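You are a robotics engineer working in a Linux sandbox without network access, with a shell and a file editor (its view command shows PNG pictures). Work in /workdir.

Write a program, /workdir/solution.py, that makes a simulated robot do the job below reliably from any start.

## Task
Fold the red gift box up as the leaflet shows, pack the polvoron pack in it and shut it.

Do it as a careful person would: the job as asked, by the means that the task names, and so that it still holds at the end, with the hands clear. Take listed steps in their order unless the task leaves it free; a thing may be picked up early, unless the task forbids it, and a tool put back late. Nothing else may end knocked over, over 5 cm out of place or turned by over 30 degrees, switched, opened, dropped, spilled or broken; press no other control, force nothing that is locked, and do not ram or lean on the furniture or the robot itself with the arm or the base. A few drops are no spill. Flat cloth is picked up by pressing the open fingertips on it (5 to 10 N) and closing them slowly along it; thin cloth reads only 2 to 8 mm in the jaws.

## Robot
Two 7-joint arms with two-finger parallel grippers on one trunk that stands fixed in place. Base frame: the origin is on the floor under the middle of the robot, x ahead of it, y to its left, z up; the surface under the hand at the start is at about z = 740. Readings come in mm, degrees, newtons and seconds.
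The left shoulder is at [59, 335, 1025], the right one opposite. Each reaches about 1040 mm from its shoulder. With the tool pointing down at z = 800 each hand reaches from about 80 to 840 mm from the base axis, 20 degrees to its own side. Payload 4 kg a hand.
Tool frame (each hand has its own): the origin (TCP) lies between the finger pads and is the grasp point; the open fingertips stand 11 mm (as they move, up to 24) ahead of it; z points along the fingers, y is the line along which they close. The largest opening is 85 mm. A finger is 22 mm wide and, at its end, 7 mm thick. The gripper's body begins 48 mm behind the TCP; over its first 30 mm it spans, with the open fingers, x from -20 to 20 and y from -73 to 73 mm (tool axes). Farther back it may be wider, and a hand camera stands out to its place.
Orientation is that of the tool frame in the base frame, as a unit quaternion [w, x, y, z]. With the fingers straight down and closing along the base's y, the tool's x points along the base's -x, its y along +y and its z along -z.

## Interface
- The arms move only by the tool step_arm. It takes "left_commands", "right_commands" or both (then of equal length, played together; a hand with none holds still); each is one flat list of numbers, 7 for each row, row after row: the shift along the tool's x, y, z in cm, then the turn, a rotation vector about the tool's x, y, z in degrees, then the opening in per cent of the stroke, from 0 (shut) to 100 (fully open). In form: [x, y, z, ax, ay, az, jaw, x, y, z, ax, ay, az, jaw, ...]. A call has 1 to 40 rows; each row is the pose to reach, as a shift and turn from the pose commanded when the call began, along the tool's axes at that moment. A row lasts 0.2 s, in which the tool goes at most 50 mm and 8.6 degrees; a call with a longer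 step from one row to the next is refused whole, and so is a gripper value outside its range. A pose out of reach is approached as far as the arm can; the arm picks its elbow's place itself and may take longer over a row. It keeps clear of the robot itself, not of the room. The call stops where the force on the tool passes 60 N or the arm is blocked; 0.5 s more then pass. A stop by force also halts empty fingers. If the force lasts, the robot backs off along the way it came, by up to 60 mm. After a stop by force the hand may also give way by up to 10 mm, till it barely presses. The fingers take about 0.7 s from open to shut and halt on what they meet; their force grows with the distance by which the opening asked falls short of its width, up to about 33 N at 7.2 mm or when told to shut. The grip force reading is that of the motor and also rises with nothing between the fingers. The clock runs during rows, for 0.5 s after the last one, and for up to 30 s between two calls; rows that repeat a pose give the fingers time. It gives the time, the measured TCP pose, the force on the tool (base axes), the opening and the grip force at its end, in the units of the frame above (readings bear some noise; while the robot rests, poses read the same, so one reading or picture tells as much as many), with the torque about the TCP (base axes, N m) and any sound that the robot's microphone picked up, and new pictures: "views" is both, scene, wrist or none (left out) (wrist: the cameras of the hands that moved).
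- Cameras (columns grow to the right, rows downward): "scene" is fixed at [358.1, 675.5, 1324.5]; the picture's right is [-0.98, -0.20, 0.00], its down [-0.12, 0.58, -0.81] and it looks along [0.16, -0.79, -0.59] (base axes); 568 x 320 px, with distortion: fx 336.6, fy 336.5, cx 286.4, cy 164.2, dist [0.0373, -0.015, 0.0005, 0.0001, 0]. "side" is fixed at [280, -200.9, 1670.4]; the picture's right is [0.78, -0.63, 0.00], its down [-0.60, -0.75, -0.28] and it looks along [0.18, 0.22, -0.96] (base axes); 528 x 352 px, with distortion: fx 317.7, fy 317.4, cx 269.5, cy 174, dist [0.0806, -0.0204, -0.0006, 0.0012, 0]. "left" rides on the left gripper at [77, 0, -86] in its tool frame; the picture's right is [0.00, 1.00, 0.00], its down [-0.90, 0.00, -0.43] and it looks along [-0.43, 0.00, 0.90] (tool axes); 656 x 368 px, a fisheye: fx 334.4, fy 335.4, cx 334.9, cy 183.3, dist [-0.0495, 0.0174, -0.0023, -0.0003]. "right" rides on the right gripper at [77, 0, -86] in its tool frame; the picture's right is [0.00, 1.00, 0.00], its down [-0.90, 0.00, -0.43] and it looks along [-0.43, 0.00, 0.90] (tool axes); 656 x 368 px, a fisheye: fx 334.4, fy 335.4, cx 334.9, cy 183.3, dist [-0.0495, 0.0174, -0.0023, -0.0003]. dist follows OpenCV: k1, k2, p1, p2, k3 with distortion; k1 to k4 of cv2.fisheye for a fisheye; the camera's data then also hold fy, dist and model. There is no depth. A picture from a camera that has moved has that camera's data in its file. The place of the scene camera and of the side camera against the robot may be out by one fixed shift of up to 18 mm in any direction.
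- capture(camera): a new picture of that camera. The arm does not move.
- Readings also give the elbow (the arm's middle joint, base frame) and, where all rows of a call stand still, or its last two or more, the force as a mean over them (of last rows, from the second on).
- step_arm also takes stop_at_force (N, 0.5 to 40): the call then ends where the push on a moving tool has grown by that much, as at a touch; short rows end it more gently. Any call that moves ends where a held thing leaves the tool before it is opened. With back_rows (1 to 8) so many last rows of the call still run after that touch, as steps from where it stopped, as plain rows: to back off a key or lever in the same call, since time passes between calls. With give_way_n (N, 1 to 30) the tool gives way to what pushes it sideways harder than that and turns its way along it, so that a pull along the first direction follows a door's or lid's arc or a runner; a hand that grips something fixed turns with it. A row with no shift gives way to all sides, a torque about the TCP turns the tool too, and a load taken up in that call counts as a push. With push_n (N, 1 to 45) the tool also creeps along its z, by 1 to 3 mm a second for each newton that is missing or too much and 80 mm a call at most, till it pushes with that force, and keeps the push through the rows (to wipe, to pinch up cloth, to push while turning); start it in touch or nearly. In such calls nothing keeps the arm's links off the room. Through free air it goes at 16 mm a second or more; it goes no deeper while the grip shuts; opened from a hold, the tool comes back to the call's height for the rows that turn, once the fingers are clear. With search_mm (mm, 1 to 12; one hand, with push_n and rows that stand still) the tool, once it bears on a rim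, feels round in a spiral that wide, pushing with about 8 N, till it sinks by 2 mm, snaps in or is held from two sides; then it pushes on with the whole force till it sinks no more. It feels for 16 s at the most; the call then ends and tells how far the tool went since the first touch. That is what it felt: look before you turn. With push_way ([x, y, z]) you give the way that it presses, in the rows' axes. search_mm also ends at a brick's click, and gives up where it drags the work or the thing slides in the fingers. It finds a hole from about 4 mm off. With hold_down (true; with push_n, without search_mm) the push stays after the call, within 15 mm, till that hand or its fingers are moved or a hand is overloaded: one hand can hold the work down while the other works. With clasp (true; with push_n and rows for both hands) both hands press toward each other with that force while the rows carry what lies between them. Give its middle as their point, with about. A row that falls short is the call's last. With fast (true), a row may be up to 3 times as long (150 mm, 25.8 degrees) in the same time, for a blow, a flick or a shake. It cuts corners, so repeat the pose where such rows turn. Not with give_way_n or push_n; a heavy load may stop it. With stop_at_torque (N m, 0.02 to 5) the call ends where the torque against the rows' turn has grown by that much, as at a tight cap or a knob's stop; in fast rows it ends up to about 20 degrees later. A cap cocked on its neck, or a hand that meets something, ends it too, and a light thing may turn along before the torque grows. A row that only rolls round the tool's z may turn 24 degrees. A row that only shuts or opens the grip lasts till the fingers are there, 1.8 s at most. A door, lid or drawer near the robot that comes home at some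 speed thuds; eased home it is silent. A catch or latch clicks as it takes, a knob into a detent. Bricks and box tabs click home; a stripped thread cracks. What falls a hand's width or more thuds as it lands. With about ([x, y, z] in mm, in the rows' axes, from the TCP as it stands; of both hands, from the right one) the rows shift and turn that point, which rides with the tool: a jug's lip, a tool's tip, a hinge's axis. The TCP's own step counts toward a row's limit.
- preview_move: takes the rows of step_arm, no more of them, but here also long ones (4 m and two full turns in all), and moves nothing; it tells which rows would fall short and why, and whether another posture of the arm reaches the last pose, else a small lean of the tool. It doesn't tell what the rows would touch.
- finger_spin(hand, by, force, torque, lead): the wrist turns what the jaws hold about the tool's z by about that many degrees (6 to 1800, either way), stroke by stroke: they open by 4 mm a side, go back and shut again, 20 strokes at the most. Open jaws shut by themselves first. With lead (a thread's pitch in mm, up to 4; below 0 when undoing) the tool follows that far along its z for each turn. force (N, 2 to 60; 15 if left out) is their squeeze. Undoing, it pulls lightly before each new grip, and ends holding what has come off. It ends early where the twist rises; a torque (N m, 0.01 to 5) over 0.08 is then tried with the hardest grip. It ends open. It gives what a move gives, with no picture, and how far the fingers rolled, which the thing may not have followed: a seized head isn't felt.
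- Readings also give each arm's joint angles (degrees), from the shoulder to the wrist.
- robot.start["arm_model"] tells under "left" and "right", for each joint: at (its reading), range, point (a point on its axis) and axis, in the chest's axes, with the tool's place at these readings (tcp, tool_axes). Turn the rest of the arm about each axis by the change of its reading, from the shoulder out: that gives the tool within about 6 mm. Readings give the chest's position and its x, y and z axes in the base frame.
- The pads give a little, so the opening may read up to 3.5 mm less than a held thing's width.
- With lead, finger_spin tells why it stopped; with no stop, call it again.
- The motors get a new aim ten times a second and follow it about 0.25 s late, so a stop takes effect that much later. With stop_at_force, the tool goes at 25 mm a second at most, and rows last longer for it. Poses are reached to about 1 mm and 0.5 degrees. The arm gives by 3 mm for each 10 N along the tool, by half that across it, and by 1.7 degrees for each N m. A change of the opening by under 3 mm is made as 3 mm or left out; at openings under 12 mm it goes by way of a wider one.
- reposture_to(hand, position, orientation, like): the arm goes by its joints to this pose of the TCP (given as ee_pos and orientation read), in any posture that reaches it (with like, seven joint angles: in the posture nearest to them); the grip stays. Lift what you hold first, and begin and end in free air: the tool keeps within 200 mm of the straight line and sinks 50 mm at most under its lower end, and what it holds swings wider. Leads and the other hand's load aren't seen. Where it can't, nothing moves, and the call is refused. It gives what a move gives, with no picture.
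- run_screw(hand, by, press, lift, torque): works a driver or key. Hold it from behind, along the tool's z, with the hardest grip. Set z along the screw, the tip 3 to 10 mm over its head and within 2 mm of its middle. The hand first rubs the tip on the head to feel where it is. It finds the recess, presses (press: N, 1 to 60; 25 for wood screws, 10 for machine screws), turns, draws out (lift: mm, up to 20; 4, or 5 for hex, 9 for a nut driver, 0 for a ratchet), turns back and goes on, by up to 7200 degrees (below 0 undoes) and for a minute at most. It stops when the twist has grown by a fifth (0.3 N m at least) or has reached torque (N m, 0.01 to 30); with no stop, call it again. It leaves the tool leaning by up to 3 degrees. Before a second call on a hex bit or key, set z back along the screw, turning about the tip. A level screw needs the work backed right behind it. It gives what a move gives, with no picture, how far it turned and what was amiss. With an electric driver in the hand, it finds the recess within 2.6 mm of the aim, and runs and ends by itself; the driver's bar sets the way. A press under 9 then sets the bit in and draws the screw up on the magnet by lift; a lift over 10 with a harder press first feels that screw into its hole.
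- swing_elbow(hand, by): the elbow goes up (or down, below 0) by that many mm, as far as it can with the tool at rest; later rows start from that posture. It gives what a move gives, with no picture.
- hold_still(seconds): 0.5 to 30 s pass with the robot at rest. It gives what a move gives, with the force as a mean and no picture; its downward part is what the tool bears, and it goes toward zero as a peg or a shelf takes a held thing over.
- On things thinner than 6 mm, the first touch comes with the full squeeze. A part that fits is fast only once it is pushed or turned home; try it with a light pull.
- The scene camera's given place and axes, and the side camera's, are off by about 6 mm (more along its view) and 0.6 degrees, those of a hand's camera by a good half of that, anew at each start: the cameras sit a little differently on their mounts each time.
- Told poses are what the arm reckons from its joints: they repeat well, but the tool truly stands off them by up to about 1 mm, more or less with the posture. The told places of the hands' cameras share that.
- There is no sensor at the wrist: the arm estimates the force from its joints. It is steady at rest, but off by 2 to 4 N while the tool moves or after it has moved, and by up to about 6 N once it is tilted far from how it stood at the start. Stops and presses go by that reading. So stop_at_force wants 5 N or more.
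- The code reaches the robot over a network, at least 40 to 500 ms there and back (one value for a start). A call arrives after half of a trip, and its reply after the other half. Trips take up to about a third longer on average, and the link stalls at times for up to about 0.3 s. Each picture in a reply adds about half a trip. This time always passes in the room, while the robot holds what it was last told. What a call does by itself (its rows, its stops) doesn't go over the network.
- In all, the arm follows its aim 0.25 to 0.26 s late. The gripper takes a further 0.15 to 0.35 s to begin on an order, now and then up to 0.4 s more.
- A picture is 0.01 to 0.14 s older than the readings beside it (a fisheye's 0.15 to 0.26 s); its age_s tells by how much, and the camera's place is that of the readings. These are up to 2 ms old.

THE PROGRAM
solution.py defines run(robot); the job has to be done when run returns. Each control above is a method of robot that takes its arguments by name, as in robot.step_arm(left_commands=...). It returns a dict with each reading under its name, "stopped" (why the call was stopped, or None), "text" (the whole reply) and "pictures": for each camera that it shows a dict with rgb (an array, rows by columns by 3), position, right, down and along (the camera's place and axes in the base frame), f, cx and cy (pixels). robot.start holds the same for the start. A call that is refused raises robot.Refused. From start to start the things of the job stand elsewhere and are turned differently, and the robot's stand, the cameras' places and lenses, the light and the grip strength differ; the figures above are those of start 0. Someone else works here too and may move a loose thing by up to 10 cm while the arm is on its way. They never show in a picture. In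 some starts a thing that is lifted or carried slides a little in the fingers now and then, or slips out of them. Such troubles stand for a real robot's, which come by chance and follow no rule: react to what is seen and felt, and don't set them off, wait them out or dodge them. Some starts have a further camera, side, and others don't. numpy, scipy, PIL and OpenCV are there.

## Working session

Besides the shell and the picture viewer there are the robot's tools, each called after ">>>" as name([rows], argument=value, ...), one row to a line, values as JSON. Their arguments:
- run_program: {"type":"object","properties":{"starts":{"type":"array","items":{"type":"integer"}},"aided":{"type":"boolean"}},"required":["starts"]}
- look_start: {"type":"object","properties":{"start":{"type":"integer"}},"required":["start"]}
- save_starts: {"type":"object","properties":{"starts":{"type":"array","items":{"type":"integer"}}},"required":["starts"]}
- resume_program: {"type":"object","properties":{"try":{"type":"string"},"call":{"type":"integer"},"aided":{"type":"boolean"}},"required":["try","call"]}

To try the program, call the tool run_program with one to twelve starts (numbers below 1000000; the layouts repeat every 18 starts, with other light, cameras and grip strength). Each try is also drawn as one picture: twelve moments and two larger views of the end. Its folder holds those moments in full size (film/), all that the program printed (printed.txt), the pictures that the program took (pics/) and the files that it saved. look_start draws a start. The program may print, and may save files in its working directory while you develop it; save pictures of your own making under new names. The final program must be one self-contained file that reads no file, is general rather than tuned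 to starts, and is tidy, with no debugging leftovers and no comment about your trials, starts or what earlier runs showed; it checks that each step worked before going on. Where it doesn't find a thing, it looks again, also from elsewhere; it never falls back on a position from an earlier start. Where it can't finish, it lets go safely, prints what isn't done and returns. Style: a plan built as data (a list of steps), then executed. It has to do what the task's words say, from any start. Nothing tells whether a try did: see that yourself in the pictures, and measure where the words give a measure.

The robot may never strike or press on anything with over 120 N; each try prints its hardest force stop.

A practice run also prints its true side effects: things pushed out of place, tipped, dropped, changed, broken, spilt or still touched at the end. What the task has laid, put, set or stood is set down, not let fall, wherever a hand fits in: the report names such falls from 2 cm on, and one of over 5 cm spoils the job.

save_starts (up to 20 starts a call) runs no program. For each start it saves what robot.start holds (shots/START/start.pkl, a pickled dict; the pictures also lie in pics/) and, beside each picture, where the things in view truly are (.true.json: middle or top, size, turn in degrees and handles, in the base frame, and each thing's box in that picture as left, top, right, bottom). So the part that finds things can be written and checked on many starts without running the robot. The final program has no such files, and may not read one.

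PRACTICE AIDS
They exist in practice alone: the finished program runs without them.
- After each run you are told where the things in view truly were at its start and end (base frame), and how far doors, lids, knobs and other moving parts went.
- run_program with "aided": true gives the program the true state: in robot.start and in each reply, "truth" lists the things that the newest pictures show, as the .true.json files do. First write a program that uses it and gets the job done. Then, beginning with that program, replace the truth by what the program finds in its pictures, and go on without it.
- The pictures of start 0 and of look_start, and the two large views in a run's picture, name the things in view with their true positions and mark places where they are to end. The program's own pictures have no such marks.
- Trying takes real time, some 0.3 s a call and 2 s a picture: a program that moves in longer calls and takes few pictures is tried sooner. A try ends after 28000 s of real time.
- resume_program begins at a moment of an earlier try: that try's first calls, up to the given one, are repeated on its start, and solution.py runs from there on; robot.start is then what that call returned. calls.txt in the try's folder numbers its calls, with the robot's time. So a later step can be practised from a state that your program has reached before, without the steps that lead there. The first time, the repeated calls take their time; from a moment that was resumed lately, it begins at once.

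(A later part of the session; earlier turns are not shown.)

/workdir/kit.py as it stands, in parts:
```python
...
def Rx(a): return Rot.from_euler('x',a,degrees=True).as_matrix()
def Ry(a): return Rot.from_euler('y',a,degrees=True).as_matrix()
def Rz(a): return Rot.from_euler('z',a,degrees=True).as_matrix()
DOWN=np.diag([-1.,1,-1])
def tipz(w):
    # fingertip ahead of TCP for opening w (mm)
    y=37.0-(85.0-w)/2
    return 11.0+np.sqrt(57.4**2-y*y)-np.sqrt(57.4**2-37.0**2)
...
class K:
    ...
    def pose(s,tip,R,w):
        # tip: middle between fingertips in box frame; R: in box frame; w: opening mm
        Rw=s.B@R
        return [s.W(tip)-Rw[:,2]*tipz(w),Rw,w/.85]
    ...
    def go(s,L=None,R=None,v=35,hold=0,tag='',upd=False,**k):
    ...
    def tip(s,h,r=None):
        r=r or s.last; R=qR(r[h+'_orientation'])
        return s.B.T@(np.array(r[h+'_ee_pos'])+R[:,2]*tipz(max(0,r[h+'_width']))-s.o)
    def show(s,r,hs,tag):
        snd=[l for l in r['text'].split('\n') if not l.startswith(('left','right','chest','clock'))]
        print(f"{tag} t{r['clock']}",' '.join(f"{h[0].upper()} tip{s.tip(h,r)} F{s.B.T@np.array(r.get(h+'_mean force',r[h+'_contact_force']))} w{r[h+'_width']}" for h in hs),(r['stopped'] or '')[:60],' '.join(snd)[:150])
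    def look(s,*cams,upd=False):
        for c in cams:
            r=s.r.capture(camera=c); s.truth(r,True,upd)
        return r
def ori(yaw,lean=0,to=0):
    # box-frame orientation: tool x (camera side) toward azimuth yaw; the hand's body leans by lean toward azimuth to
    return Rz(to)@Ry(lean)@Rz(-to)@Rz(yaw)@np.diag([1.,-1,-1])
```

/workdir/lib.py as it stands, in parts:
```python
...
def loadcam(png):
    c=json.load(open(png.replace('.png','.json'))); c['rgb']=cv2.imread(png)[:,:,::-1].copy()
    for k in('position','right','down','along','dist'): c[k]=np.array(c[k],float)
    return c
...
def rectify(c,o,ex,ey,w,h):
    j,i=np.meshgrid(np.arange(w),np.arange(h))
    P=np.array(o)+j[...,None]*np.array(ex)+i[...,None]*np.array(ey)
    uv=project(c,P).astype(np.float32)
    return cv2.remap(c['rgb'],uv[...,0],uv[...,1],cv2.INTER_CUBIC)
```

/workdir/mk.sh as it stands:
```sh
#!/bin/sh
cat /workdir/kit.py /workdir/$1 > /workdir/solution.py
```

View /workdir/v/a.png

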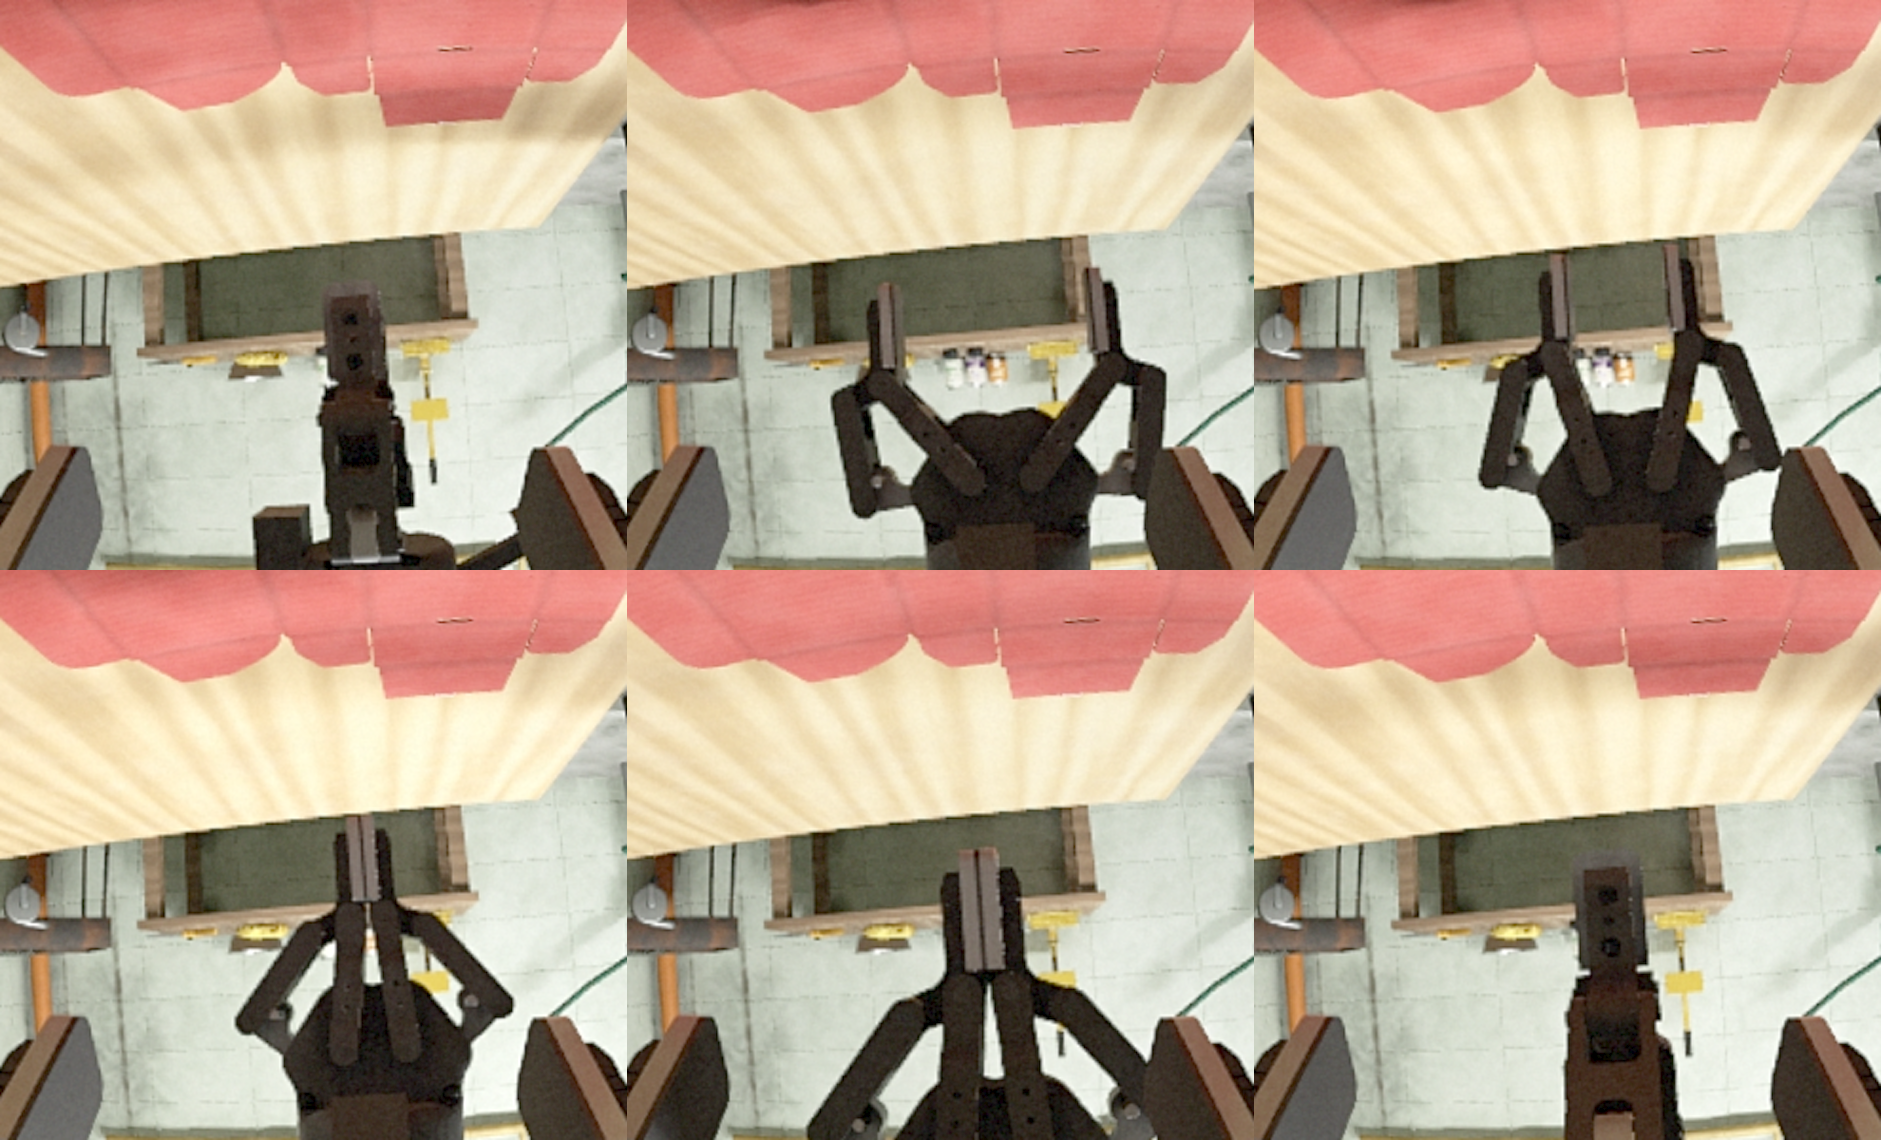

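```bash
cd /workdir; sed -i "s/,' '.join(snd)\[:150\])/,' '.join(l for l in snd if not l.startswith('stopped'))[:150])/; s/(r\['stopped'\] or '')\[:60\]/(r['stopped'] or '')[:70]/" kit.py
cat > e2.py <<'EOF'
def run(robot):
    k=K(robot)
    Rr=Rx(90)@Rz(90)@DOWN
    Rr=Rr@Ry(25.4)
    cam=np.array([450,-200,1000.])
    pr=cam-Rr@np.array([77,0,-86])
    k.go(L=[np.array([450,130,900.]),DOWN,0],R=[pr,Rr,100],hold=5); k.look('right')
    k.go(L=[np.array([450,130,900.]),Rz(90)@DOWN,0],hold=3); k.look('right')
    k.go(L=[np.array([450,230,900.]),DOWN,0],R=[np.array([450,-150,1000.]),DOWN,0],hold=3)
    # right holds the floor
    Rh=ori(-90,20,0)
    k.go(R=k.pose([50,0,40],Rh,0),L=k.pose([-215,0,30],ori(-90,3,0),0),hold=3)
    k.go(R=k.pose([50,0,1],Rh,0),L=k.pose([-215,0,5],ori(-90,3,0),0),hold=3)
    Rl=ori(-90,0,0)
    k.go(L=k.pose([-215,0,-1],Rl,0),v=2,hold=3,tag='down')
    k.go(L=k.pose([-200,0,0],Rl,0),v=2,hold=3,tag='in',views='both')
    for z,x in ((3,-200),(8,-199),(15,-197),(25,-191),(40,-180)):
        k.go(L=k.pose([x,0,z],Rl,0),v=2,hold=3,tag='up',views='both')
EOF
./mk.sh e2.py
```

```text
(no output)
```

>>> run_program(starts=[4], aided=true)

```text
start 4: the program ran to its end; ended at 35 s after 14 calls; force stops 0; side effects: gift box is still touched; picture: runs/004_start4/film.png
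truly, at the start (base frame, mm): red gift box middle [383.0, 96.0, 741.0], turned -90.0 degrees; polvoron pack middle [426.0, -288.0, 753.0], turned -91.0 degrees; red gift box inside top [387.0, 96.0, 742.0], turned -90.0 degrees; red gift box left lid wing middle [537.0, 198.0, 741.0], turned to 0.0 degrees (shut 90.0, open 0.0); red gift box left back ear middle [458.0, 207.0, 741.0], turned to 0.0 degrees (shut 90.0, open 0.0); red gift box lid middle [536.0, 96.0, 741.0], turned to -0.0 degrees (shut 90.0, open 0.0); red gift box back wall middle [460.0, 96.0, 741.0], turned to -0.0 degrees (shut 90.0, open 0.0); red gift box tuck flap middle [608.0, 96.0, 741.0], turned to -0.0 degrees (shut 90.0, open 0.0); red gift box left outer wall middle [383.0, 213.0, 741.0], turned to -0.0 degrees (shut 90.0, open 0.0); red gift box left wall top middle [383.0, 242.0, 741.0], turned to -0.0 degrees (shut 90.0, open 0.0); red gift box left inner wall middle [383.0, 269.0, 741.0], turned to -0.0 degrees (shut 90.0, open 0.0); red gift box right inner wall middle [382.0, -76.0, 741.0], turned to -0.0 degrees (shut 90.0, open 0.0); red gift box right lid wing middle [537.0, -6.0, 741.0], turned to 0.0 degrees (shut 90.0, open 0.0); red gift box right wall top middle [382.0, -49.0, 741.0], turned to -0.0 degrees (shut 90.0, open 0.0); red gift box right back ear middle [458.0, -14.0, 741.0], turned to 0.0 degrees (shut 90.0, open 0.0); red gift box left front ear middle [308.0, 207.0, 741.0], turned to -0.0 degrees (shut 90.0, open 0.0)
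truly, at the end (base frame, mm): red gift box middle [383.0, 97.0, 741.0], turned -90.0 degrees; polvoron pack middle [426.0, -288.0, 753.0], turned -91.0 degrees; red gift box inside top [387.0, 97.0, 742.0], turned -90.0 degrees; red gift box right outer wall middle [382.0, -20.0, 741.0], turned to 0.0 degrees (shut 90.0, open 0.0); red gift box left inner wall middle [383.0, 270.0, 741.0], turned to -0.0 degrees (shut 90.0, open 0.0); red gift box left wall top middle [383.0, 242.0, 741.0], turned to -0.0 degrees (shut 90.0, open 0.0); red gift box left outer wall middle [383.0, 214.0, 741.0], turned to 0.0 degrees (shut 90.0, open 0.0); red gift box right wall top middle [382.0, -49.0, 741.0], turned to -0.0 degrees (shut 90.0, open 0.0); red gift box right back ear middle [458.0, -14.0, 741.0], turned to 0.0 degrees (shut 90.0, open 0.0); red gift box right front ear middle [307.0, -14.0, 741.0], turned to 0.0 degrees (shut 90.0, open 0.0); red gift box back wall middle [460.0, 97.0, 741.0], turned to 0.0 degrees (shut 90.0, open 0.0); red gift box front wall middle [306.0, 97.0, 741.0], turned to 0.0 degrees (shut 90.0, open 0.0); red gift box right inner wall middle [382.0, -76.0, 741.0], turned to -0.0 degrees (shut 90.0, open 0.0); red gift box left front ear middle [308.0, 207.0, 741.0], turned to -0.0 degrees (shut 90.0, open 0.0); red gift box left back ear middle [458.0, 207.0, 741.0], turned to -0.0 degrees (shut 90.0, open 0.0); red gift box right lid wing middle [537.0, -5.0, 741.0], turned to 0.0 degrees (shut 90.0, open 0.0)
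truly, parts that move: red gift box left lid wing turns from 90 (shut) to 0 (open) degrees: 0 at the start, 0 to 0 on the way, 0 at the end; red gift box left back ear turns from 90 (shut) to 0 (open) degrees: 0 at the start, 0 to 0 on the way, -0 at the end; red gift box lid turns from 90 (shut) to 0 (open) degrees: -0 at the start, -0 to -0 on the way, -0 at the end; red gift box back wall turns from 90 (shut) to 0 (open) degrees: -0 at the start, -0 to -0 on the way, 0 at the end; red gift box tuck flap turns from 90 (shut) to 0 (open) degrees: -0 at the start, -0 to -0 on the way, -0 at the end; red gift box left outer wall turns from 90 (shut) to 0 (open) degrees: -0 at the start, -0 to -0 on the way, 0 at the end; red gift box left wall top turns from 90 (shut) to 0 (open) degrees: -0 at the start, -0 to -0 on the way, -0 at the end; red gift box left inner wall turns from 90 (shut) to 0 (open) degrees: -0 at the start, -0 to -0 on the way, -0 at the end
  OFF right [ 1.8 -9.4 -2.4]
 t4.1 L tip[-34.1  67.  135.6] F[-3.3 -1.  -1.8] w0.0 R tip[185.1  69.3 285.1] F[ 1.2  0.3 -1. ] w85.1  
   T: box [383.0, 96.0, 741.0] yaw -90.0 tilt 0
 t8.1 L tip[-33.9  67.2 135.4] F[-3.   0.3 -1.6] w0.0  
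   T: box [383.0, 96.0, 741.0] yaw -90.0 tilt 0
 t12.2 L tip[-134.4   67.6  135.9] F[ 1.   0.9 -0.5] w0.0 R tip[245.9  66.9 237. ] F[-0.8  0.9 -0.1] w0.0  
 t15.3 L tip[-214.9   -0.4   30.4] F[-1.1  0.4 -0.6] w0.0 R tip[49.9 -0.4 40.3] F[-0.3  0.6  1. ] w0.0  
 t17.0 L tip[-214.5   -0.1    4.9] F[-2.3 -1.   0.8] w0.0 R tip[49.9 -0.1  2.5] F[-1.2 -0.1  3.1] w0.0  
down t19.1 L tip[-215.4   -0.7   -0.6] F[-2.2 -2.8  3.2] w0.0  
in t22.0 L tip[-200.4   -0.1    1.5] F[-2.8  0.8  1.7] w0.0  
   T: box [383.0, 97.0, 741.0] yaw -90.0 tilt 0
up t23.9 L tip[-199.8   -0.     2.4] F[-2.2 -0.7  1. ] w0.0  
   T: box [383.0, 97.0, 741.0] yaw -90.0 tilt 0
up t26.0 L tip[-198.8   -0.     8.2] F[-2.3 -0.3  0.6] w0.0  
   T: box [383.0, 97.0, 741.0] yaw -90.0 tilt 0
up t28.2 L tip[-196.7    0.1   14.8] F[-2.6 -1.4 -0.4] w0.0  
   T: box [383.0, 97.0, 741.0] yaw -90.0 tilt 0
up t30.9 L tip[-191.1   -0.1   25. ] F[-2.  -0.5  1.1] w0.0  
   T: box [383.0, 97.0, 741.0] yaw -90.0 tilt 0
up t34.4 L tip[-180.     0.2   39.8] F[-1.2  0.1 -1.5] w0.0  
   T: box [383.0, 97.0, 741.0] yaw -90.0 tilt 0
```

```bash
cd /workdir; cat > sheet.py <<'EOF'
import sys,cv2,glob,numpy as np
# usage: sheet.py run cam i0:i1[:step] cols scale [x0,y0,x1,y1] [gamma]
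run,cam,sl,cols,sc=sys.argv[1:6]
d=sorted(glob.glob(f'/workdir/runs/{run}_*'))[0] if run!='last' else sorted(glob.glob('/workdir/runs/*'),key=lambda s:int(s.split('/')[-1].split('_')[0]))[-1]
f=sorted(glob.glob(d+'/film/*.png')) if cam=='film' else sorted(x for c in cam.split(',') for x in glob.glob(d+f'/pics/*_{c}.png'))
f=f[slice(*[int(x) if x else None for x in sl.split(':')])] if ':' in sl else [f[int(i)] for i in sl.split(',')]
ims=[]
for x in f:
    im=cv2.imread(x)
    if len(sys.argv)>6 and sys.argv[6]!='-':
        a=list(map(int,sys.argv[6].split(','))); im=im[a[1]:a[3],a[0]:a[2]]
    im=cv2.resize(im,None,fx=float(sc),fy=float(sc),interpolation=cv2.INTER_CUBIC if float(sc)>1 else cv2.INTER_AREA)
    if len(sys.argv)>7: im=(255*(im/255.)**float(sys.argv[7])).astype('uint8')
    cv2.putText(im,x.split('/')[-1][:-4],(4,14),0,0.5,(255,255,0),1); ims.append(im)
H=max(i.shape[0] for i in ims);W=max(i.shape[1] for i in ims);c=int(cols)
ims=[np.pad(i,((0,H-i.shape[0]),(0,W-i.shape[1]),(0,0))) for i in ims]
while len(ims)%c: ims.append(ims[0]*0)
cv2.imwrite('/workdir/v/a.png',np.vstack([np.hstack(ims[i:i+c]) for i in range(0,len(ims),c)]))
EOF
python3 -c "
from lib import *
import glob
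f=sorted(glob.glob('runs/004_start4/pics/*right.png'))
ims=[]
for x in f[1:3]:
    c=loadcam(x); im=rectify(c,[450-150,130,900+350],[.5,0,0],[0,0,-.5],600,800)
    im=np.ascontiguousarray((255*(im/255.)**.6).astype('uint8')[:,:,::-1])
    for X in range(-140,141,20): cv2.line(im,((X+150)*2,790),((X+150)*2,800),(255,0,0)); cv2.putText(im,str(X),((X+150)*2-12,785),0,.35,(255,0,0))
    for Z in range(-40,341,20): cv2.line(im,(0,(350-Z)*2),(600,(350-Z)*2),(255,150,0),1) if Z%100==0 else 0; cv2.putText(im,str(Z),(2,(350-Z)*2+4),0,.4,(255,0,0))
    ims.append(im)
cv2.imwrite('v/a.png',np.hstack(ims))
"
```

```text
(no output)
```

View /workdir/v/a.png

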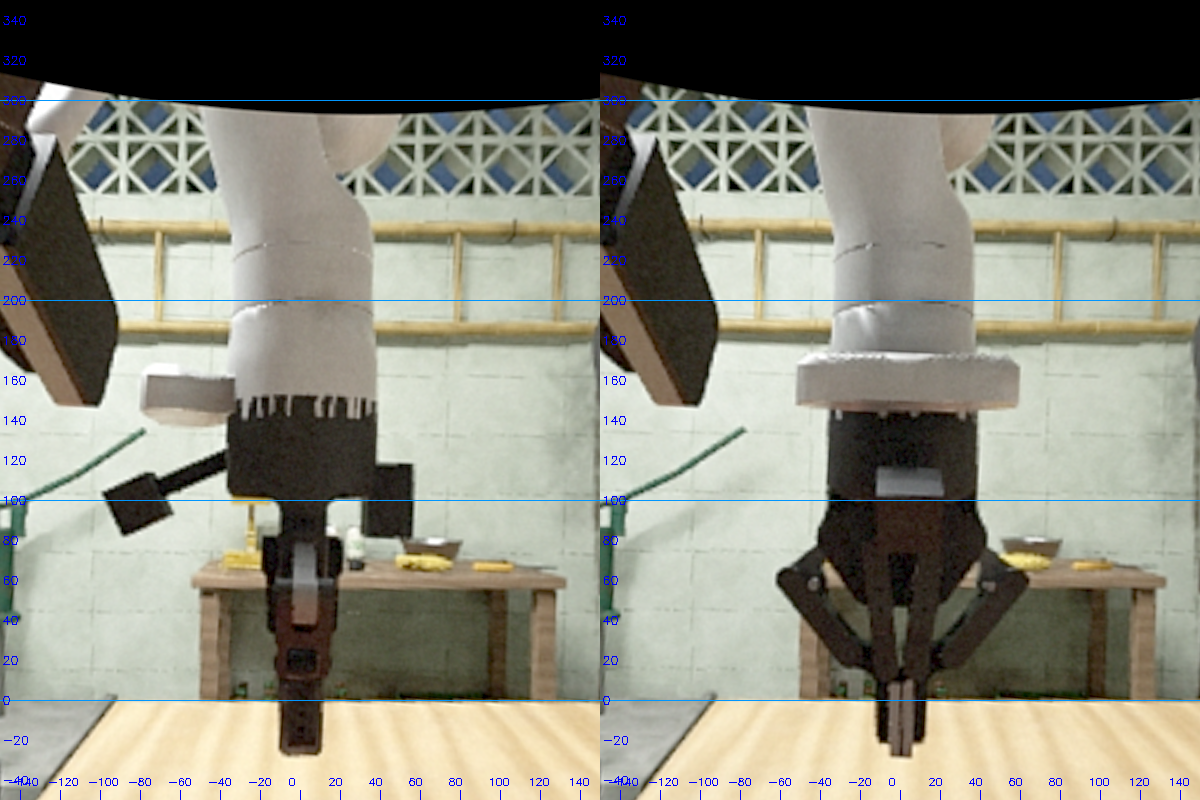

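```bash
cd /workdir
cat > e3.py <<'EOF'
def run(robot):
    k=K(robot)
    Rh=ori(-90,25,20)
    k.go(R=k.pose([60,20,60],Rh,0),L=k.pose([-50,-115,60],ori(-90),0),hold=3,tag=None)
    k.go(R=k.pose([60,20,10],Rh,0),hold=1,tag=None)
    k.go(R=k.pose([60,20,0],Rh,0),v=3,hold=3)
    def test(name,R,w,off,z):
        # off: contact corner relative to tip middle (tool axes)
        o=R@np.array(off)
        P=lambda y,z: k.pose(np.array([-50,y,z])-o,R,w)
        k.go(L=P(-107,25),hold=3,tag=None)
        k.go(L=[P(-107,4)],hold=1,tag=None)
        k.go(L=[P(-107,z)],v=2,hold=3,tag=None)
        s=name
        for y in (-105,-103,-102,-101,-100,-99):
            r=k.go(L=P(y,z),v=1,hold=2,tag=None); t=k.tip('left')+o; f=k.B.T@np.array(r['left_mean force'])
            s+=f" |{t[1]:.1f},{t[2]:.1f} F{f[1]:.0f},{f[2]:.0f}"
        print(s)
        k.go(L=[P(-99,2),P(-98.5,8),P(-97,15),P(-93,25)],v=2,hold=2,tag=None); k.look('right')
        k.go(L=P(-115,30),tag=None)
    test('narrow',ori(-90),0,[-11,0,0],-1.5)
    test('narrow lean',ori(-90,8,90),0,[-11,0,0],-1.5)
    test('outer',ori(-180),0,[0,7,0],-1.5)
    test('outer lean',ori(-180,8,90),0,[0,7,0],-1.5)
    test('pad',ori(-180,6,-90),50,[0,-25,0],-1.5)
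    test('corner',ori(-135,8,90),0,[-11,7,0],-1.5)
EOF
python3 -c "
exec(open('kit.py').read())
print(ori(-180),ori(-90),ori(-135))"
./mk.sh e3.py
```

```text
[[-1. -0.  0.]
 [-0.  1.  0.]
 [ 0.  0. -1.]] [[ 0. -1.  0.]
 [-1. -0.  0.]
 [ 0.  0. -1.]] [[-0.7 -0.7  0. ]
 [-0.7  0.7  0. ]
 [ 0.   0.  -1. ]]
```

>>> run_program(starts=[4], aided=true)

```text
start 4: the program ran to its end; ended at 119 s after 75 calls; force stops 0; side effects: gift box is still touched; picture: runs/005_start4/film.png
truly, at the start (base frame, mm): red gift box middle [383.0, 96.0, 741.0], turned -90.0 degrees; polvoron pack middle [426.0, -288.0, 753.0], turned -91.0 degrees; red gift box inside top [387.0, 96.0, 742.0], turned -90.0 degrees; red gift box left lid wing middle [537.0, 198.0, 741.0], turned to 0.0 degrees (shut 90.0, open 0.0); red gift box left back ear middle [458.0, 207.0, 741.0], turned to 0.0 degrees (shut 90.0, open 0.0); red gift box lid middle [536.0, 96.0, 741.0], turned to -0.0 degrees (shut 90.0, open 0.0); red gift box back wall middle [460.0, 96.0, 741.0], turned to -0.0 degrees (shut 90.0, open 0.0); red gift box tuck flap middle [608.0, 96.0, 741.0], turned to -0.0 degrees (shut 90.0, open 0.0); red gift box left outer wall middle [383.0, 213.0, 741.0], turned to -0.0 degrees (shut 90.0, open 0.0); red gift box left wall top middle [383.0, 242.0, 741.0], turned to -0.0 degrees (shut 90.0, open 0.0); red gift box left inner wall middle [383.0, 269.0, 741.0], turned to -0.0 degrees (shut 90.0, open 0.0); red gift box right inner wall middle [382.0, -76.0, 741.0], turned to -0.0 degrees (shut 90.0, open 0.0); red gift box right lid wing middle [537.0, -6.0, 741.0], turned to 0.0 degrees (shut 90.0, open 0.0); red gift box right wall top middle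 [382.0, -49.0, 741.0], turned to -0.0 degrees (shut 90.0, open 0.0); red gift box right back ear middle [458.0, -14.0, 741.0], turned to 0.0 degrees (shut 90.0, open 0.0); red gift box left front ear middle [308.0, 207.0, 741.0], turned to -0.0 degrees (shut 90.0, open 0.0)
truly, at the end (base frame, mm): red gift box middle [385.0, 98.0, 741.0], turned -92.0 degrees; polvoron pack middle [426.0, -288.0, 753.0], turned -91.0 degrees; red gift box inside top [389.0, 97.0, 742.0], turned -92.0 degrees; red gift box right outer wall middle [382.0, -19.0, 741.0], turned to 0.0 degrees (shut 90.0, open 0.0); red gift box right back ear middle [457.0, -15.0, 741.0], turned to 0.0 degrees (shut 90.0, open 0.0); red gift box right wall top middle [381.0, -48.0, 741.0], turned to -0.0 degrees (shut 90.0, open 0.0); red gift box front wall middle [309.0, 100.0, 742.0], turned to 1.3 degrees (shut 90.0, open 0.0); red gift box back wall middle [463.0, 95.0, 741.0], turned to 0.0 degrees (shut 90.0, open 0.0); red gift box left front ear middle [314.0, 210.0, 742.0], turned to -0.0 degrees (shut 90.0, open 0.0); red gift box right inner wall middle [380.0, -75.0, 741.0], turned to -0.0 degrees (shut 90.0, open 0.0); red gift box right front ear middle [307.0, -10.0, 742.0], turned to -0.0 degrees (shut 90.0, open 0.0); red gift box right lid wing middle [537.0, -9.0, 741.0], turned to 0.0 degrees (shut 90.0, open 0.0); red gift box lid middle [538.0, 93.0, 741.0], turned to -0.0 degrees (shut 90.0, open 0.0); red gift box left outer wall middle [389.0, 215.0, 741.0], turned to -0.0 degrees (shut 90.0, open 0.0); red gift box left wall top middle [390.0, 243.0, 741.0], turned to -0.0 degrees (shut 90.0, open 0.0); red gift box left inner wall middle [391.0, 270.0, 741.0], turned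 to -0.0 degrees (shut 90.0, open 0.0)
truly, parts that move: red gift box left lid wing turns from 90 (shut) to 0 (open) degrees: 0 at the start, 0 to 0 on the way, 0 at the end; red gift box left back ear turns from 90 (shut) to 0 (open) degrees: 0 at the start, 0 to 0 on the way, 0 at the end; red gift box lid turns from 90 (shut) to 0 (open) degrees: -0 at the start, -0 to -0 on the way, -0 at the end; red gift box back wall turns from 90 (shut) to 0 (open) degrees: -0 at the start, -0 to -0 on the way, 0 at the end; red gift box tuck flap turns from 90 (shut) to 0 (open) degrees: -0 at the start, -0 to -0 on the way, -0 at the end; red gift box left outer wall turns from 90 (shut) to 0 (open) degrees: -0 at the start, -0 to -0 on the way, -0 at the end; red gift box left wall top turns from 90 (shut) to 0 (open) degrees: -0 at the start, -0 to -0 on the way, -0 at the end; red gift box left inner wall turns from 90 (shut) to 0 (open) degrees: -0 at the start, -0 to -0 on the way, -0 at the end
 t6.8 R tip[59.6 19.6  3.1] F[ 1.7 -0.3  9.1] w0.0  
narrow |-105.8,-0.5 F-3,2 |-103.9,-0.3 F-3,2 |-102.5,-0.6 F-2,3 |-102.4,-0.6 F-5,3 |-102.3,-0.6 F-5,3 |-101.4,-0.4 F-4,3
   T: F=1 box [385.0, 97.0, 741.0] yaw -91.0 tilt 0
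narrow lean |-105.9,-0.4 F-3,4 |-103.8,-0.4 F-3,5 |-102.1,-0.4 F-4,5 |-101.3,-0.4 F-5,5 |-101.1,-0.4 F-5,5 |-99.7,-0.6 F-4,4
   T: F=1 box [386.0, 98.0, 741.0] yaw -92.0 tilt 0
outer |-105.8,-0.5 F-3,4 |-104.0,-0.5 F-3,3 |-102.9,-0.6 F-4,4 |-101.8,-0.5 F-4,4 |-100.3,-0.5 F-4,4 |-99.3,-0.5 F-4,4
   T: F=1 box [386.0, 98.0, 741.0] yaw -92.0 tilt 0
outer lean |-105.9,-1.0 F-2,4 |-104.6,-0.9 F-3,5 |-103.2,-0.9 F-2,5 |-101.8,-1.0 F0,4 |-100.2,-0.9 F-0,5 |-99.9,-0.9 F-1,5
   T: F=1 box [385.0, 98.0, 741.0] yaw -92.0 tilt 0
pad |-106.6,-0.3 F-2,6 |-104.7,0.0 F-3,4 |-102.6,-0.0 F-4,4 |-102.4,-0.2 F-4,6 |-101.3,-0.1 F-5,3 |-100.9,-0.1 F-5,3
   T: F=1 box [385.0, 98.0, 741.0] yaw -92.0 tilt 0
corner |-105.4,-0.9 F-3,5 |-103.5,-0.6 F-3,4 |-102.2,-0.8 F-4,3 |-101.0,-0.9 F-3,2 |-100.4,-0.9 F-2,2 |-99.5,-0.9 F-1,2
   T: F=1 box [385.0, 98.0, 741.0] yaw -92.0 tilt 0
```

```bash
cd /workdir; cat > e3.py <<'EOF'
def run(robot):
    k=K(robot)
    Rh=ori(90,15,90)
    k.go(R=k.pose([100,30,200],ori(180,15,90),85),L=k.pose([-80,-115,60],ori(-90),0),hold=3,tag=None)
    k.go(R=k.pose([0,30,60],Rh,85),hold=3)
    k.go(R=k.pose([0,30,10],Rh,85),hold=1,tag=None)
    k.go(R=k.pose([0,30,-4],Rh,85),v=3,hold=3)
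    def test(name,R,w,off,z,d):
        o=R@np.array(off)
        P=lambda y,z: k.pose(np.array([-30,y,z])-o,R,w)
        k.go(L=P(-107,25),hold=3,tag=None)
        k.go(L=[P(-107,4)],hold=1,tag=None)
        k.go(L=[P(-107,z)],v=2,hold=3,tag=None)
        s=name
        for y,z in [(-104,z),(-102,z),(-102+d,z),(-102+d,1),(-102+d,3),(-102+d+.3,6),(-102+d+1,10),(-102+d+4,20)]:
            r=k.go(L=P(y,z),v=1,hold=2,tag=None); t=k.tip('left')+o; f=k.B.T@np.array(r['left_mean force'])
            s+=f" |{t[1]:.1f},{t[2]:.1f} F{f[1]:.0f},{f[2]:.0f}"
        print(s)
        k.look('left')
        k.go(L=P(-115,30),tag=None)
        k.look('left')
    test('narrow',ori(-90),0,[-11,0,0],-1.5,2)
    test('narrow',ori(-90),0,[-11,0,0],-1.5,4)
    test('narrow lean',ori(-90,8,-90),0,[-11,0,0],-1.5,3)
    test('outer',ori(-180),0,[0,7,0],-1.5,3)
    test('pad',ori(-180,6,-90),50,[0,-25,0],-1.5,3)
EOF
./mk.sh e3.py
```

```text
(no output)
```

>>> run_program(starts=[4], aided=true)

```text
start 4: the program ran to its end; ended at 120 s after 74 calls; force stops 0; side effects: gift box is still touched; picture: runs/006_start4/film.png
truly, at the start (base frame, mm): red gift box middle [383.0, 96.0, 741.0], turned -90.0 degrees; polvoron pack middle [426.0, -288.0, 753.0], turned -91.0 degrees; red gift box inside top [387.0, 96.0, 742.0], turned -90.0 degrees; red gift box left lid wing middle [537.0, 198.0, 741.0], turned to 0.0 degrees (shut 90.0, open 0.0); red gift box left back ear middle [458.0, 207.0, 741.0], turned to 0.0 degrees (shut 90.0, open 0.0); red gift box lid middle [536.0, 96.0, 741.0], turned to -0.0 degrees (shut 90.0, open 0.0); red gift box back wall middle [460.0, 96.0, 741.0], turned to -0.0 degrees (shut 90.0, open 0.0); red gift box tuck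 flap middle [608.0, 96.0, 741.0], turned to -0.0 degrees (shut 90.0, open 0.0); red gift box left outer wall middle [383.0, 213.0, 741.0], turned to -0.0 degrees (shut 90.0, open 0.0); red gift box left wall top middle [383.0, 242.0, 741.0], turned to -0.0 degrees (shut 90.0, open 0.0); red gift box left inner wall middle [383.0, 269.0, 741.0], turned to -0.0 degrees (shut 90.0, open 0.0); red gift box right inner wall middle [382.0, -76.0, 741.0], turned to -0.0 degrees (shut 90.0, open 0.0); red gift box right lid wing middle [537.0, -6.0, 741.0], turned to 0.0 degrees (shut 90.0, open 0.0); red gift box right wall top middle [382.0, -49.0, 741.0], turned to -0.0 degrees (shut 90.0, open 0.0); red gift box right back ear middle [458.0, -14.0, 741.0], turned to 0.0 degrees (shut 90.0, open 0.0); red gift box left front ear middle [308.0, 207.0, 741.0], turned to -0.0 degrees (shut 90.0, open 0.0)
truly, at the end (base frame, mm): red gift box middle [386.0, 98.0, 741.0], turned -91.0 degrees; polvoron pack middle [426.0, -288.0, 753.0], turned -91.0 degrees; red gift box inside top [390.0, 98.0, 742.0], turned -91.0 degrees; red gift box back wall middle [463.0, 97.0, 741.0], turned to 0.0 degrees (shut 90.0, open 0.0); red gift box front wall middle [309.0, 99.0, 741.0], turned to -0.0 degrees (shut 90.0, open 0.0); red gift box left front ear middle [311.0, 209.0, 741.0], turned to -0.0 degrees (shut 90.0, open 0.0); red gift box right back ear middle [460.0, -13.0, 741.0], turned to 0.1 degrees (shut 90.0, open 0.0); red gift box left back ear middle [462.0, 208.0, 741.0], turned to 0.1 degrees (shut 90.0, open 0.0); red gift box lid middle [539.0, 97.0, 741.0], turned to 0.0 degrees (shut 90.0, open 0.0); red gift box right outer wall middle [385.0, -19.0, 741.0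], turned to 0.0 degrees (shut 90.0, open 0.0); red gift box left outer wall middle [387.0, 215.0, 741.0], turned to 0.0 degrees (shut 90.0, open 0.0); red gift box right front ear middle [309.0, -11.0, 741.0], turned to 0.0 degrees (shut 90.0, open 0.0); red gift box right wall top middle [384.0, -47.0, 741.0], turned to 0.0 degrees (shut 90.0, open 0.0); red gift box left wall top middle [387.0, 243.0, 741.0], turned to 0.0 degrees (shut 90.0, open 0.0); red gift box right lid wing middle [539.0, -5.0, 741.0], turned to 0.0 degrees (shut 90.0, open 0.0); red gift box left lid wing middle [541.0, 198.0, 741.0], turned to -0.0 degrees (shut 90.0, open 0.0)
truly, parts that move: red gift box left lid wing turns from 90 (shut) to 0 (open) degrees: 0 at the start, 0 to 0 on the way, -0 at the end; red gift box left back ear turns from 90 (shut) to 0 (open) degrees: 0 at the start, 0 to 0.1 on the way, 0.1 at the end; red gift box lid turns from 90 (shut) to 0 (open) degrees: -0 at the start, -0 to 0.1 on the way, 0 at the end; red gift box back wall turns from 90 (shut) to 0 (open) degrees: -0 at the start, -0 to 4.3 on the way, 0 at the end; red gift box tuck flap turns from 90 (shut) to 0 (open) degrees: -0 at the start, -0 to -0 on the way, -0 at the end; red gift box left outer wall turns from 90 (shut) to 0 (open) degrees: -0 at the start, -0 to 0.1 on the way, 0 at the end; red gift box left wall top turns from 90 (shut) to 0 (open) degrees: -0 at the start, -0 to -0 on the way, 0 at the end; red gift box left inner wall turns from 90 (shut) to 0 (open) degrees: -0 at the start, -0 to -0 on the way, -0 at the end
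 t7.3 R tip[-0.1 29.3 60.1] F[0.2 0.9 0.8] w85.1  
 t10.9 R tip[-0.3 30.   3.5] F[ 4.  -3.1 14.3] w85.5  
narrow |-105.4,-0.6 F-2,4 |-103.0,-0.5 F-4,4 |-102.4,-0.5 F-5,5 |-101.4,0.4 F-5,1 |-101.4,2.6 F-3,0 |-100.1,5.9 F-0,0 |-99.4,10.2 F-1,-1 |-96.6,19.8 F-0,0
   T: F=1 box [384.0, 97.0, 741.0] yaw -90.0 tilt 0
   T: F=1 box [384.0, 97.0, 741.0] yaw -90.0 tilt 0
narrow |-105.2,-0.4 F-3,4 |-103.1,-0.5 F-2,4 |-101.3,-0.5 F-4,4 |-100.4,-0.2 F-3,-1 |-100.6,1.6 F-2,-1 |-100.0,5.1 F-3,-1 |-99.5,8.6 F-4,-2 |-97.4,18.6 F-6,-1
   T: B=4 F=10 box [386.0, 98.0, 745.0] yaw -91.0 tilt 4
   T: box [386.0, 98.0, 741.0] yaw -91.0 tilt 0
narrow lean |-107.0,2.6 F-7,14 |-106.5,2.6 F-10,16 |-103.4,2.5 F-8,15 |-101.4,2.4 F-5,7 |-98.9,2.6 F-0,-2 |-98.5,6.2 F-0,-1 |-97.9,9.9 F1,-3 |-94.9,19.8 F2,-1
   T: box [386.0, 98.0, 741.0] yaw -91.0 tilt 0
   T: box [386.0, 98.0, 741.0] yaw -91.0 tilt 0
outer |-105.1,-0.6 F-1,2 |-102.6,-0.7 F-1,3 |-100.2,-0.4 F-3,4 |-98.9,0.4 F0,-1 |-99.2,3.1 F0,-0 |-98.9,6.3 F-1,-1 |-97.7,10.3 F-1,-1 |-94.7,19.8 F-1,-1
   T: box [386.0, 98.0, 741.0] yaw -91.0 tilt 0
   T: box [386.0, 98.0, 741.0] yaw -91.0 tilt 0
pad |-105.4,0.3 F-3,4 |-103.9,0.2 F-5,4 |-101.3,0.1 F-5,5 |-99.4,1.1 F-1,-1 |-99.0,2.9 F-1,-2 |-98.9,6.6 F0,-2 |-98.2,9.9 F0,-2 |-95.6,20.3 F-0,-1
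   T: box [386.0, 98.0, 741.0] yaw -91.0 tilt 0
   T: box [386.0, 98.0, 741.0] yaw -91.0 tilt 0
```

```bash
cd /workdir; cat > e4.py <<'EOF'
def run(robot):
    k=K(robot)
    Rh=ori(90,20,90)
    k.go(R=k.pose([100,30,200],ori(180,15,90),85),L=k.pose([-80,-115,60],ori(-90),0),hold=3,tag=None)
    k.go(R=k.pose([0,0,60],Rh,85),hold=3)
    k.go(R=k.pose([0,0,10],Rh,85),hold=1,tag=None)
    k.go(R=k.pose([0,0,-8],Rh,85),v=3,hold=3)
    R=ori(-90); o=R@np.array([-11,0,0])
    P=lambda y,z: k.pose(np.array([-30,y,z])-o,R,0)
    k.go(L=P(-107,25),hold=3,tag=None)
    k.go(L=[P(-107,4),P(-107,1),P(-107,-1.5)],hold=3,tag=None)
    k.go(L=P(-97,-1.5),R=k.P['right'],v=2,hold=2)
    def arc(a,r=46): return P(-51-r*np.cos(np.radians(a)),r*np.sin(np.radians(a))-1.5)
    for a in (10,20,30,45):
        k.go(L=[arc(a-5),arc(a)],R=k.P['right'],v=2,hold=2); k.look('left')
    k.go(L=[P(-115,35)],v=10,hold=2); k.look('left')
    k.go(L=[P(-115,5)],hold=2,tag=None)
    for a in (60,75,90,105,120):
        t=np.radians(a)
        if a<=90: w=[P(-105,6),P(-90,10),P(-51-15*np.cos(t)/np.sin(t)-1,15)]
        else: w=[P(-90,10),P(-60,25),P(-51-30*np.cos(t)/np.sin(t)-1,30)]
        if a>90: w[-1]=P(-51-(30 if a<=90 else 48*np.sin(t))*np.cos(t)/np.sin(t)-1,40)
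        k.go(L=w,v=5,hold=2); k.look('left')
        k.go(L=[P(-115,20),P(-115,5)],v=15,hold=4,tag=None); k.look('left')
    robot.hold_still(seconds=20); k.look('left')
EOF
./mk.sh e4.py
```

```text
(no output)
```

>>> run_program(starts=[4], aided=true)

```text
start 4: the program ran to its end; ended at 90 s after 40 calls; force stops 0; side effects: gift box is still touched; picture: runs/007_start4/film.png
truly, at the start (base frame, mm): red gift box middle [383.0, 96.0, 741.0], turned -90.0 degrees; polvoron pack middle [426.0, -288.0, 753.0], turned -91.0 degrees; red gift box inside top [387.0, 96.0, 742.0], turned -90.0 degrees; red gift box left lid wing middle [537.0, 198.0, 741.0], turned to 0.0 degrees (shut 90.0, open 0.0); red gift box left back ear middle [458.0, 207.0, 741.0], turned to 0.0 degrees (shut 90.0, open 0.0); red gift box lid middle [536.0, 96.0, 741.0], turned to -0.0 degrees (shut 90.0, open 0.0); red gift box back wall middle [460.0, 96.0, 741.0], turned to -0.0 degrees (shut 90.0, open 0.0); red gift box tuck flap middle [608.0, 96.0, 741.0], turned to -0.0 degrees (shut 90.0, open 0.0); red gift box left outer wall middle [383.0, 213.0, 741.0], turned to -0.0 degrees (shut 90.0, open 0.0); red gift box left wall top middle [383.0, 242.0, 741.0], turned to -0.0 degrees (shut 90.0, open 0.0); red gift box left inner wall middle [383.0, 269.0, 741.0], turned to -0.0 degrees (shut 90.0, open 0.0); red gift box right inner wall middle [382.0, -76.0, 741.0], turned to -0.0 degrees (shut 90.0, open 0.0); red gift box right lid wing middle [537.0, -6.0, 741.0], turned to 0.0 degrees (shut 90.0, open 0.0); red gift box right wall top middle [382.0, -49.0, 741.0], turned to -0.0 degrees (shut 90.0, open 0.0); red gift box right back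 ear middle [458.0, -14.0, 741.0], turned to 0.0 degrees (shut 90.0, open 0.0); red gift box left front ear middle [308.0, 207.0, 741.0], turned to -0.0 degrees (shut 90.0, open 0.0)
truly, at the end (base frame, mm): red gift box middle [387.0, 98.0, 741.0], turned -91.0 degrees; polvoron pack middle [426.0, -288.0, 753.0], turned -91.0 degrees; red gift box inside top [391.0, 98.0, 742.0], turned -91.0 degrees; red gift box front wall middle [310.0, 99.0, 741.0], turned to 0.6 degrees (shut 90.0, open 0.0); red gift box back wall middle [464.0, 97.0, 741.0], turned to 0.1 degrees (shut 90.0, open 0.0); red gift box left front ear middle [313.0, 210.0, 741.0], turned to 0.2 degrees (shut 90.0, open 0.0); red gift box right outer wall middle [386.0, -19.0, 741.0], turned to 0.6 degrees (shut 90.0, open 0.0); red gift box left outer wall middle [388.0, 215.0, 741.0], turned to 0.1 degrees (shut 90.0, open 0.0); red gift box right back ear middle [461.0, -13.0, 741.0], turned to 0.0 degrees (shut 90.0, open 0.0); red gift box left back ear middle [464.0, 208.0, 741.0], turned to 0.2 degrees (shut 90.0, open 0.0); red gift box right front ear middle [311.0, -11.0, 741.0], turned to 0.0 degrees (shut 90.0, open 0.0); red gift box right wall top middle [385.0, -47.0, 742.0], turned to -0.0 degrees (shut 90.0, open 0.0); red gift box left wall top middle [389.0, 244.0, 741.0], turned to -0.0 degrees (shut 90.0, open 0.0); red gift box lid middle [540.0, 97.0, 741.0], turned to -0.1 degrees (shut 90.0, open 0.0); red gift box right inner wall middle [385.0, -75.0, 742.0], turned to -0.0 degrees (shut 90.0, open 0.0); red gift box left inner wall middle [389.0, 271.0, 741.0], turned to -0.0 degrees (shut 90.0, open 0.0)
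truly, parts that move: red gift box left lid wing turns from 90 (shut) to 0 (open) degrees: 0 at the start, 0 to 0 on the way, 0 at the end; red gift box left back ear turns from 90 (shut) to 0 (open) degrees: 0 at the start, 0 to 0.2 on the way, 0.2 at the end; red gift box lid turns from 90 (shut) to 0 (open) degrees: -0 at the start, -0.1 to -0 on the way, -0.1 at the end; red gift box back wall turns from 90 (shut) to 0 (open) degrees: -0 at the start, -0 to 0.1 on the way, 0.1 at the end; red gift box tuck flap turns from 90 (shut) to 0 (open) degrees: -0 at the start, -0 to -0 on the way, -0 at the end; red gift box left outer wall turns from 90 (shut) to 0 (open) degrees: -0 at the start, -0 to 0.1 on the way, 0.1 at the end; red gift box left wall top turns from 90 (shut) to 0 (open) degrees: -0 at the start, -0 to -0 on the way, -0 at the end; red gift box left inner wall turns from 90 (shut) to 0 (open) degrees: -0 at the start, -0 to -0 on the way, -0 at the end
 t7.3 R tip[-0.3 -0.4 59.8] F[0.2 0.9 0.8] w85.1  
  OFF right [-0.2  0.9 12. ]
 t11.1 R tip[-0.9 -0.1  4.2] F[ 6.2 -4.1 23. ] w85.5  
 t16.8 L tip[ -30.3 -112.7   -0.4] F[-3.3 -9.1  6.1] w0.0 R tip[-1.4  0.7  4.1] F[ 3.4 -2.9 21.8] w85.5  
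 t19.1 L tip[ -30.9 -110.9    5. ] F[-1.3 -6.7 -1.3] w0.0 R tip[-1.7  1.9  4.1] F[ 2.6 -1.6 21.2] w85.5  
   T: F=6 box [385.0, 98.0, 741.0] yaw -91.0 tilt 0
 t21.7 L tip[ -31.1 -109.5   13.1] F[-1.2 -7.3 -2.4] w0.0 R tip[-1.8  2.1  4.1] F[ 2.4 -1.4 21.1] w85.5  
   T: F=15 box [385.0, 98.0, 741.0] yaw -91.0 tilt 0
 t24.3 L tip[ -29.7 -102.3   21.7] F[-3.4 -0.8 -1.3] w0.0 R tip[-1.9  2.2  4.1] F[ 2.4 -1.3 21.2] w85.5  
   T: box [385.0, 98.0, 741.0] yaw -91.0 tilt 0
 t27.3 L tip[-29.1 -94.9  31. ] F[-2.7  0.  -0.4] w0.0 R tip[-1.9  2.2  4.1] F[ 2.3 -1.3 21.1] w85.5  
   T: box [385.0, 98.0, 741.0] yaw -91.0 tilt 0
 t29.4 L tip[ -30.1 -125.7   35.4] F[-0.2  0.3 -0.9] w0.0  
   T: box [385.0, 98.0, 741.0] yaw -91.0 tilt 0
 t34.7 L tip[-29.4 -72.1  15.2] F[-2.2 -2.2 -1.7] w0.0  
   T: box [385.0, 98.0, 741.0] yaw -91.0 tilt 0
   T: box [385.0, 98.0, 741.0] yaw -91.0 tilt 0
 t41.7 L tip[-29.6 -67.1  15. ] F[-2.  -0.7 -0.5] w0.0  
   T: box [385.0, 98.0, 741.0] yaw -91.0 tilt 0
   T: box [385.0, 98.0, 741.0] yaw -91.0 tilt 0
 t49.0 L tip[-30.1 -63.3  14.6] F[-1.3 -2.8 -1.5] w0.0  
   T: box [385.0, 98.0, 741.0] yaw -91.0 tilt 0
   T: box [385.0, 98.0, 741.0] yaw -91.0 tilt 0
 t57.1 L tip[-29.9 -51.1  39.8] F[-2.7  0.4 -0.5] w0.0  
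   T: box [385.0, 98.0, 741.0] yaw -91.0 tilt 0
   T: box [385.0, 98.0, 741.0] yaw -91.0 tilt 0
 t65.9 L tip[-29.7 -39.2  40. ] F[-1.5  0.1  0.3] w0.0  
   T: F=1 Ro=1 box [387.0, 98.0, 741.0] yaw -91.0 tilt 0
   T: F=1 Ro=1 box [387.0, 98.0, 741.0] yaw -91.0 tilt 0
   T: F=1 Ro=1 box [387.0, 98.0, 741.0] yaw -91.0 tilt 0
```

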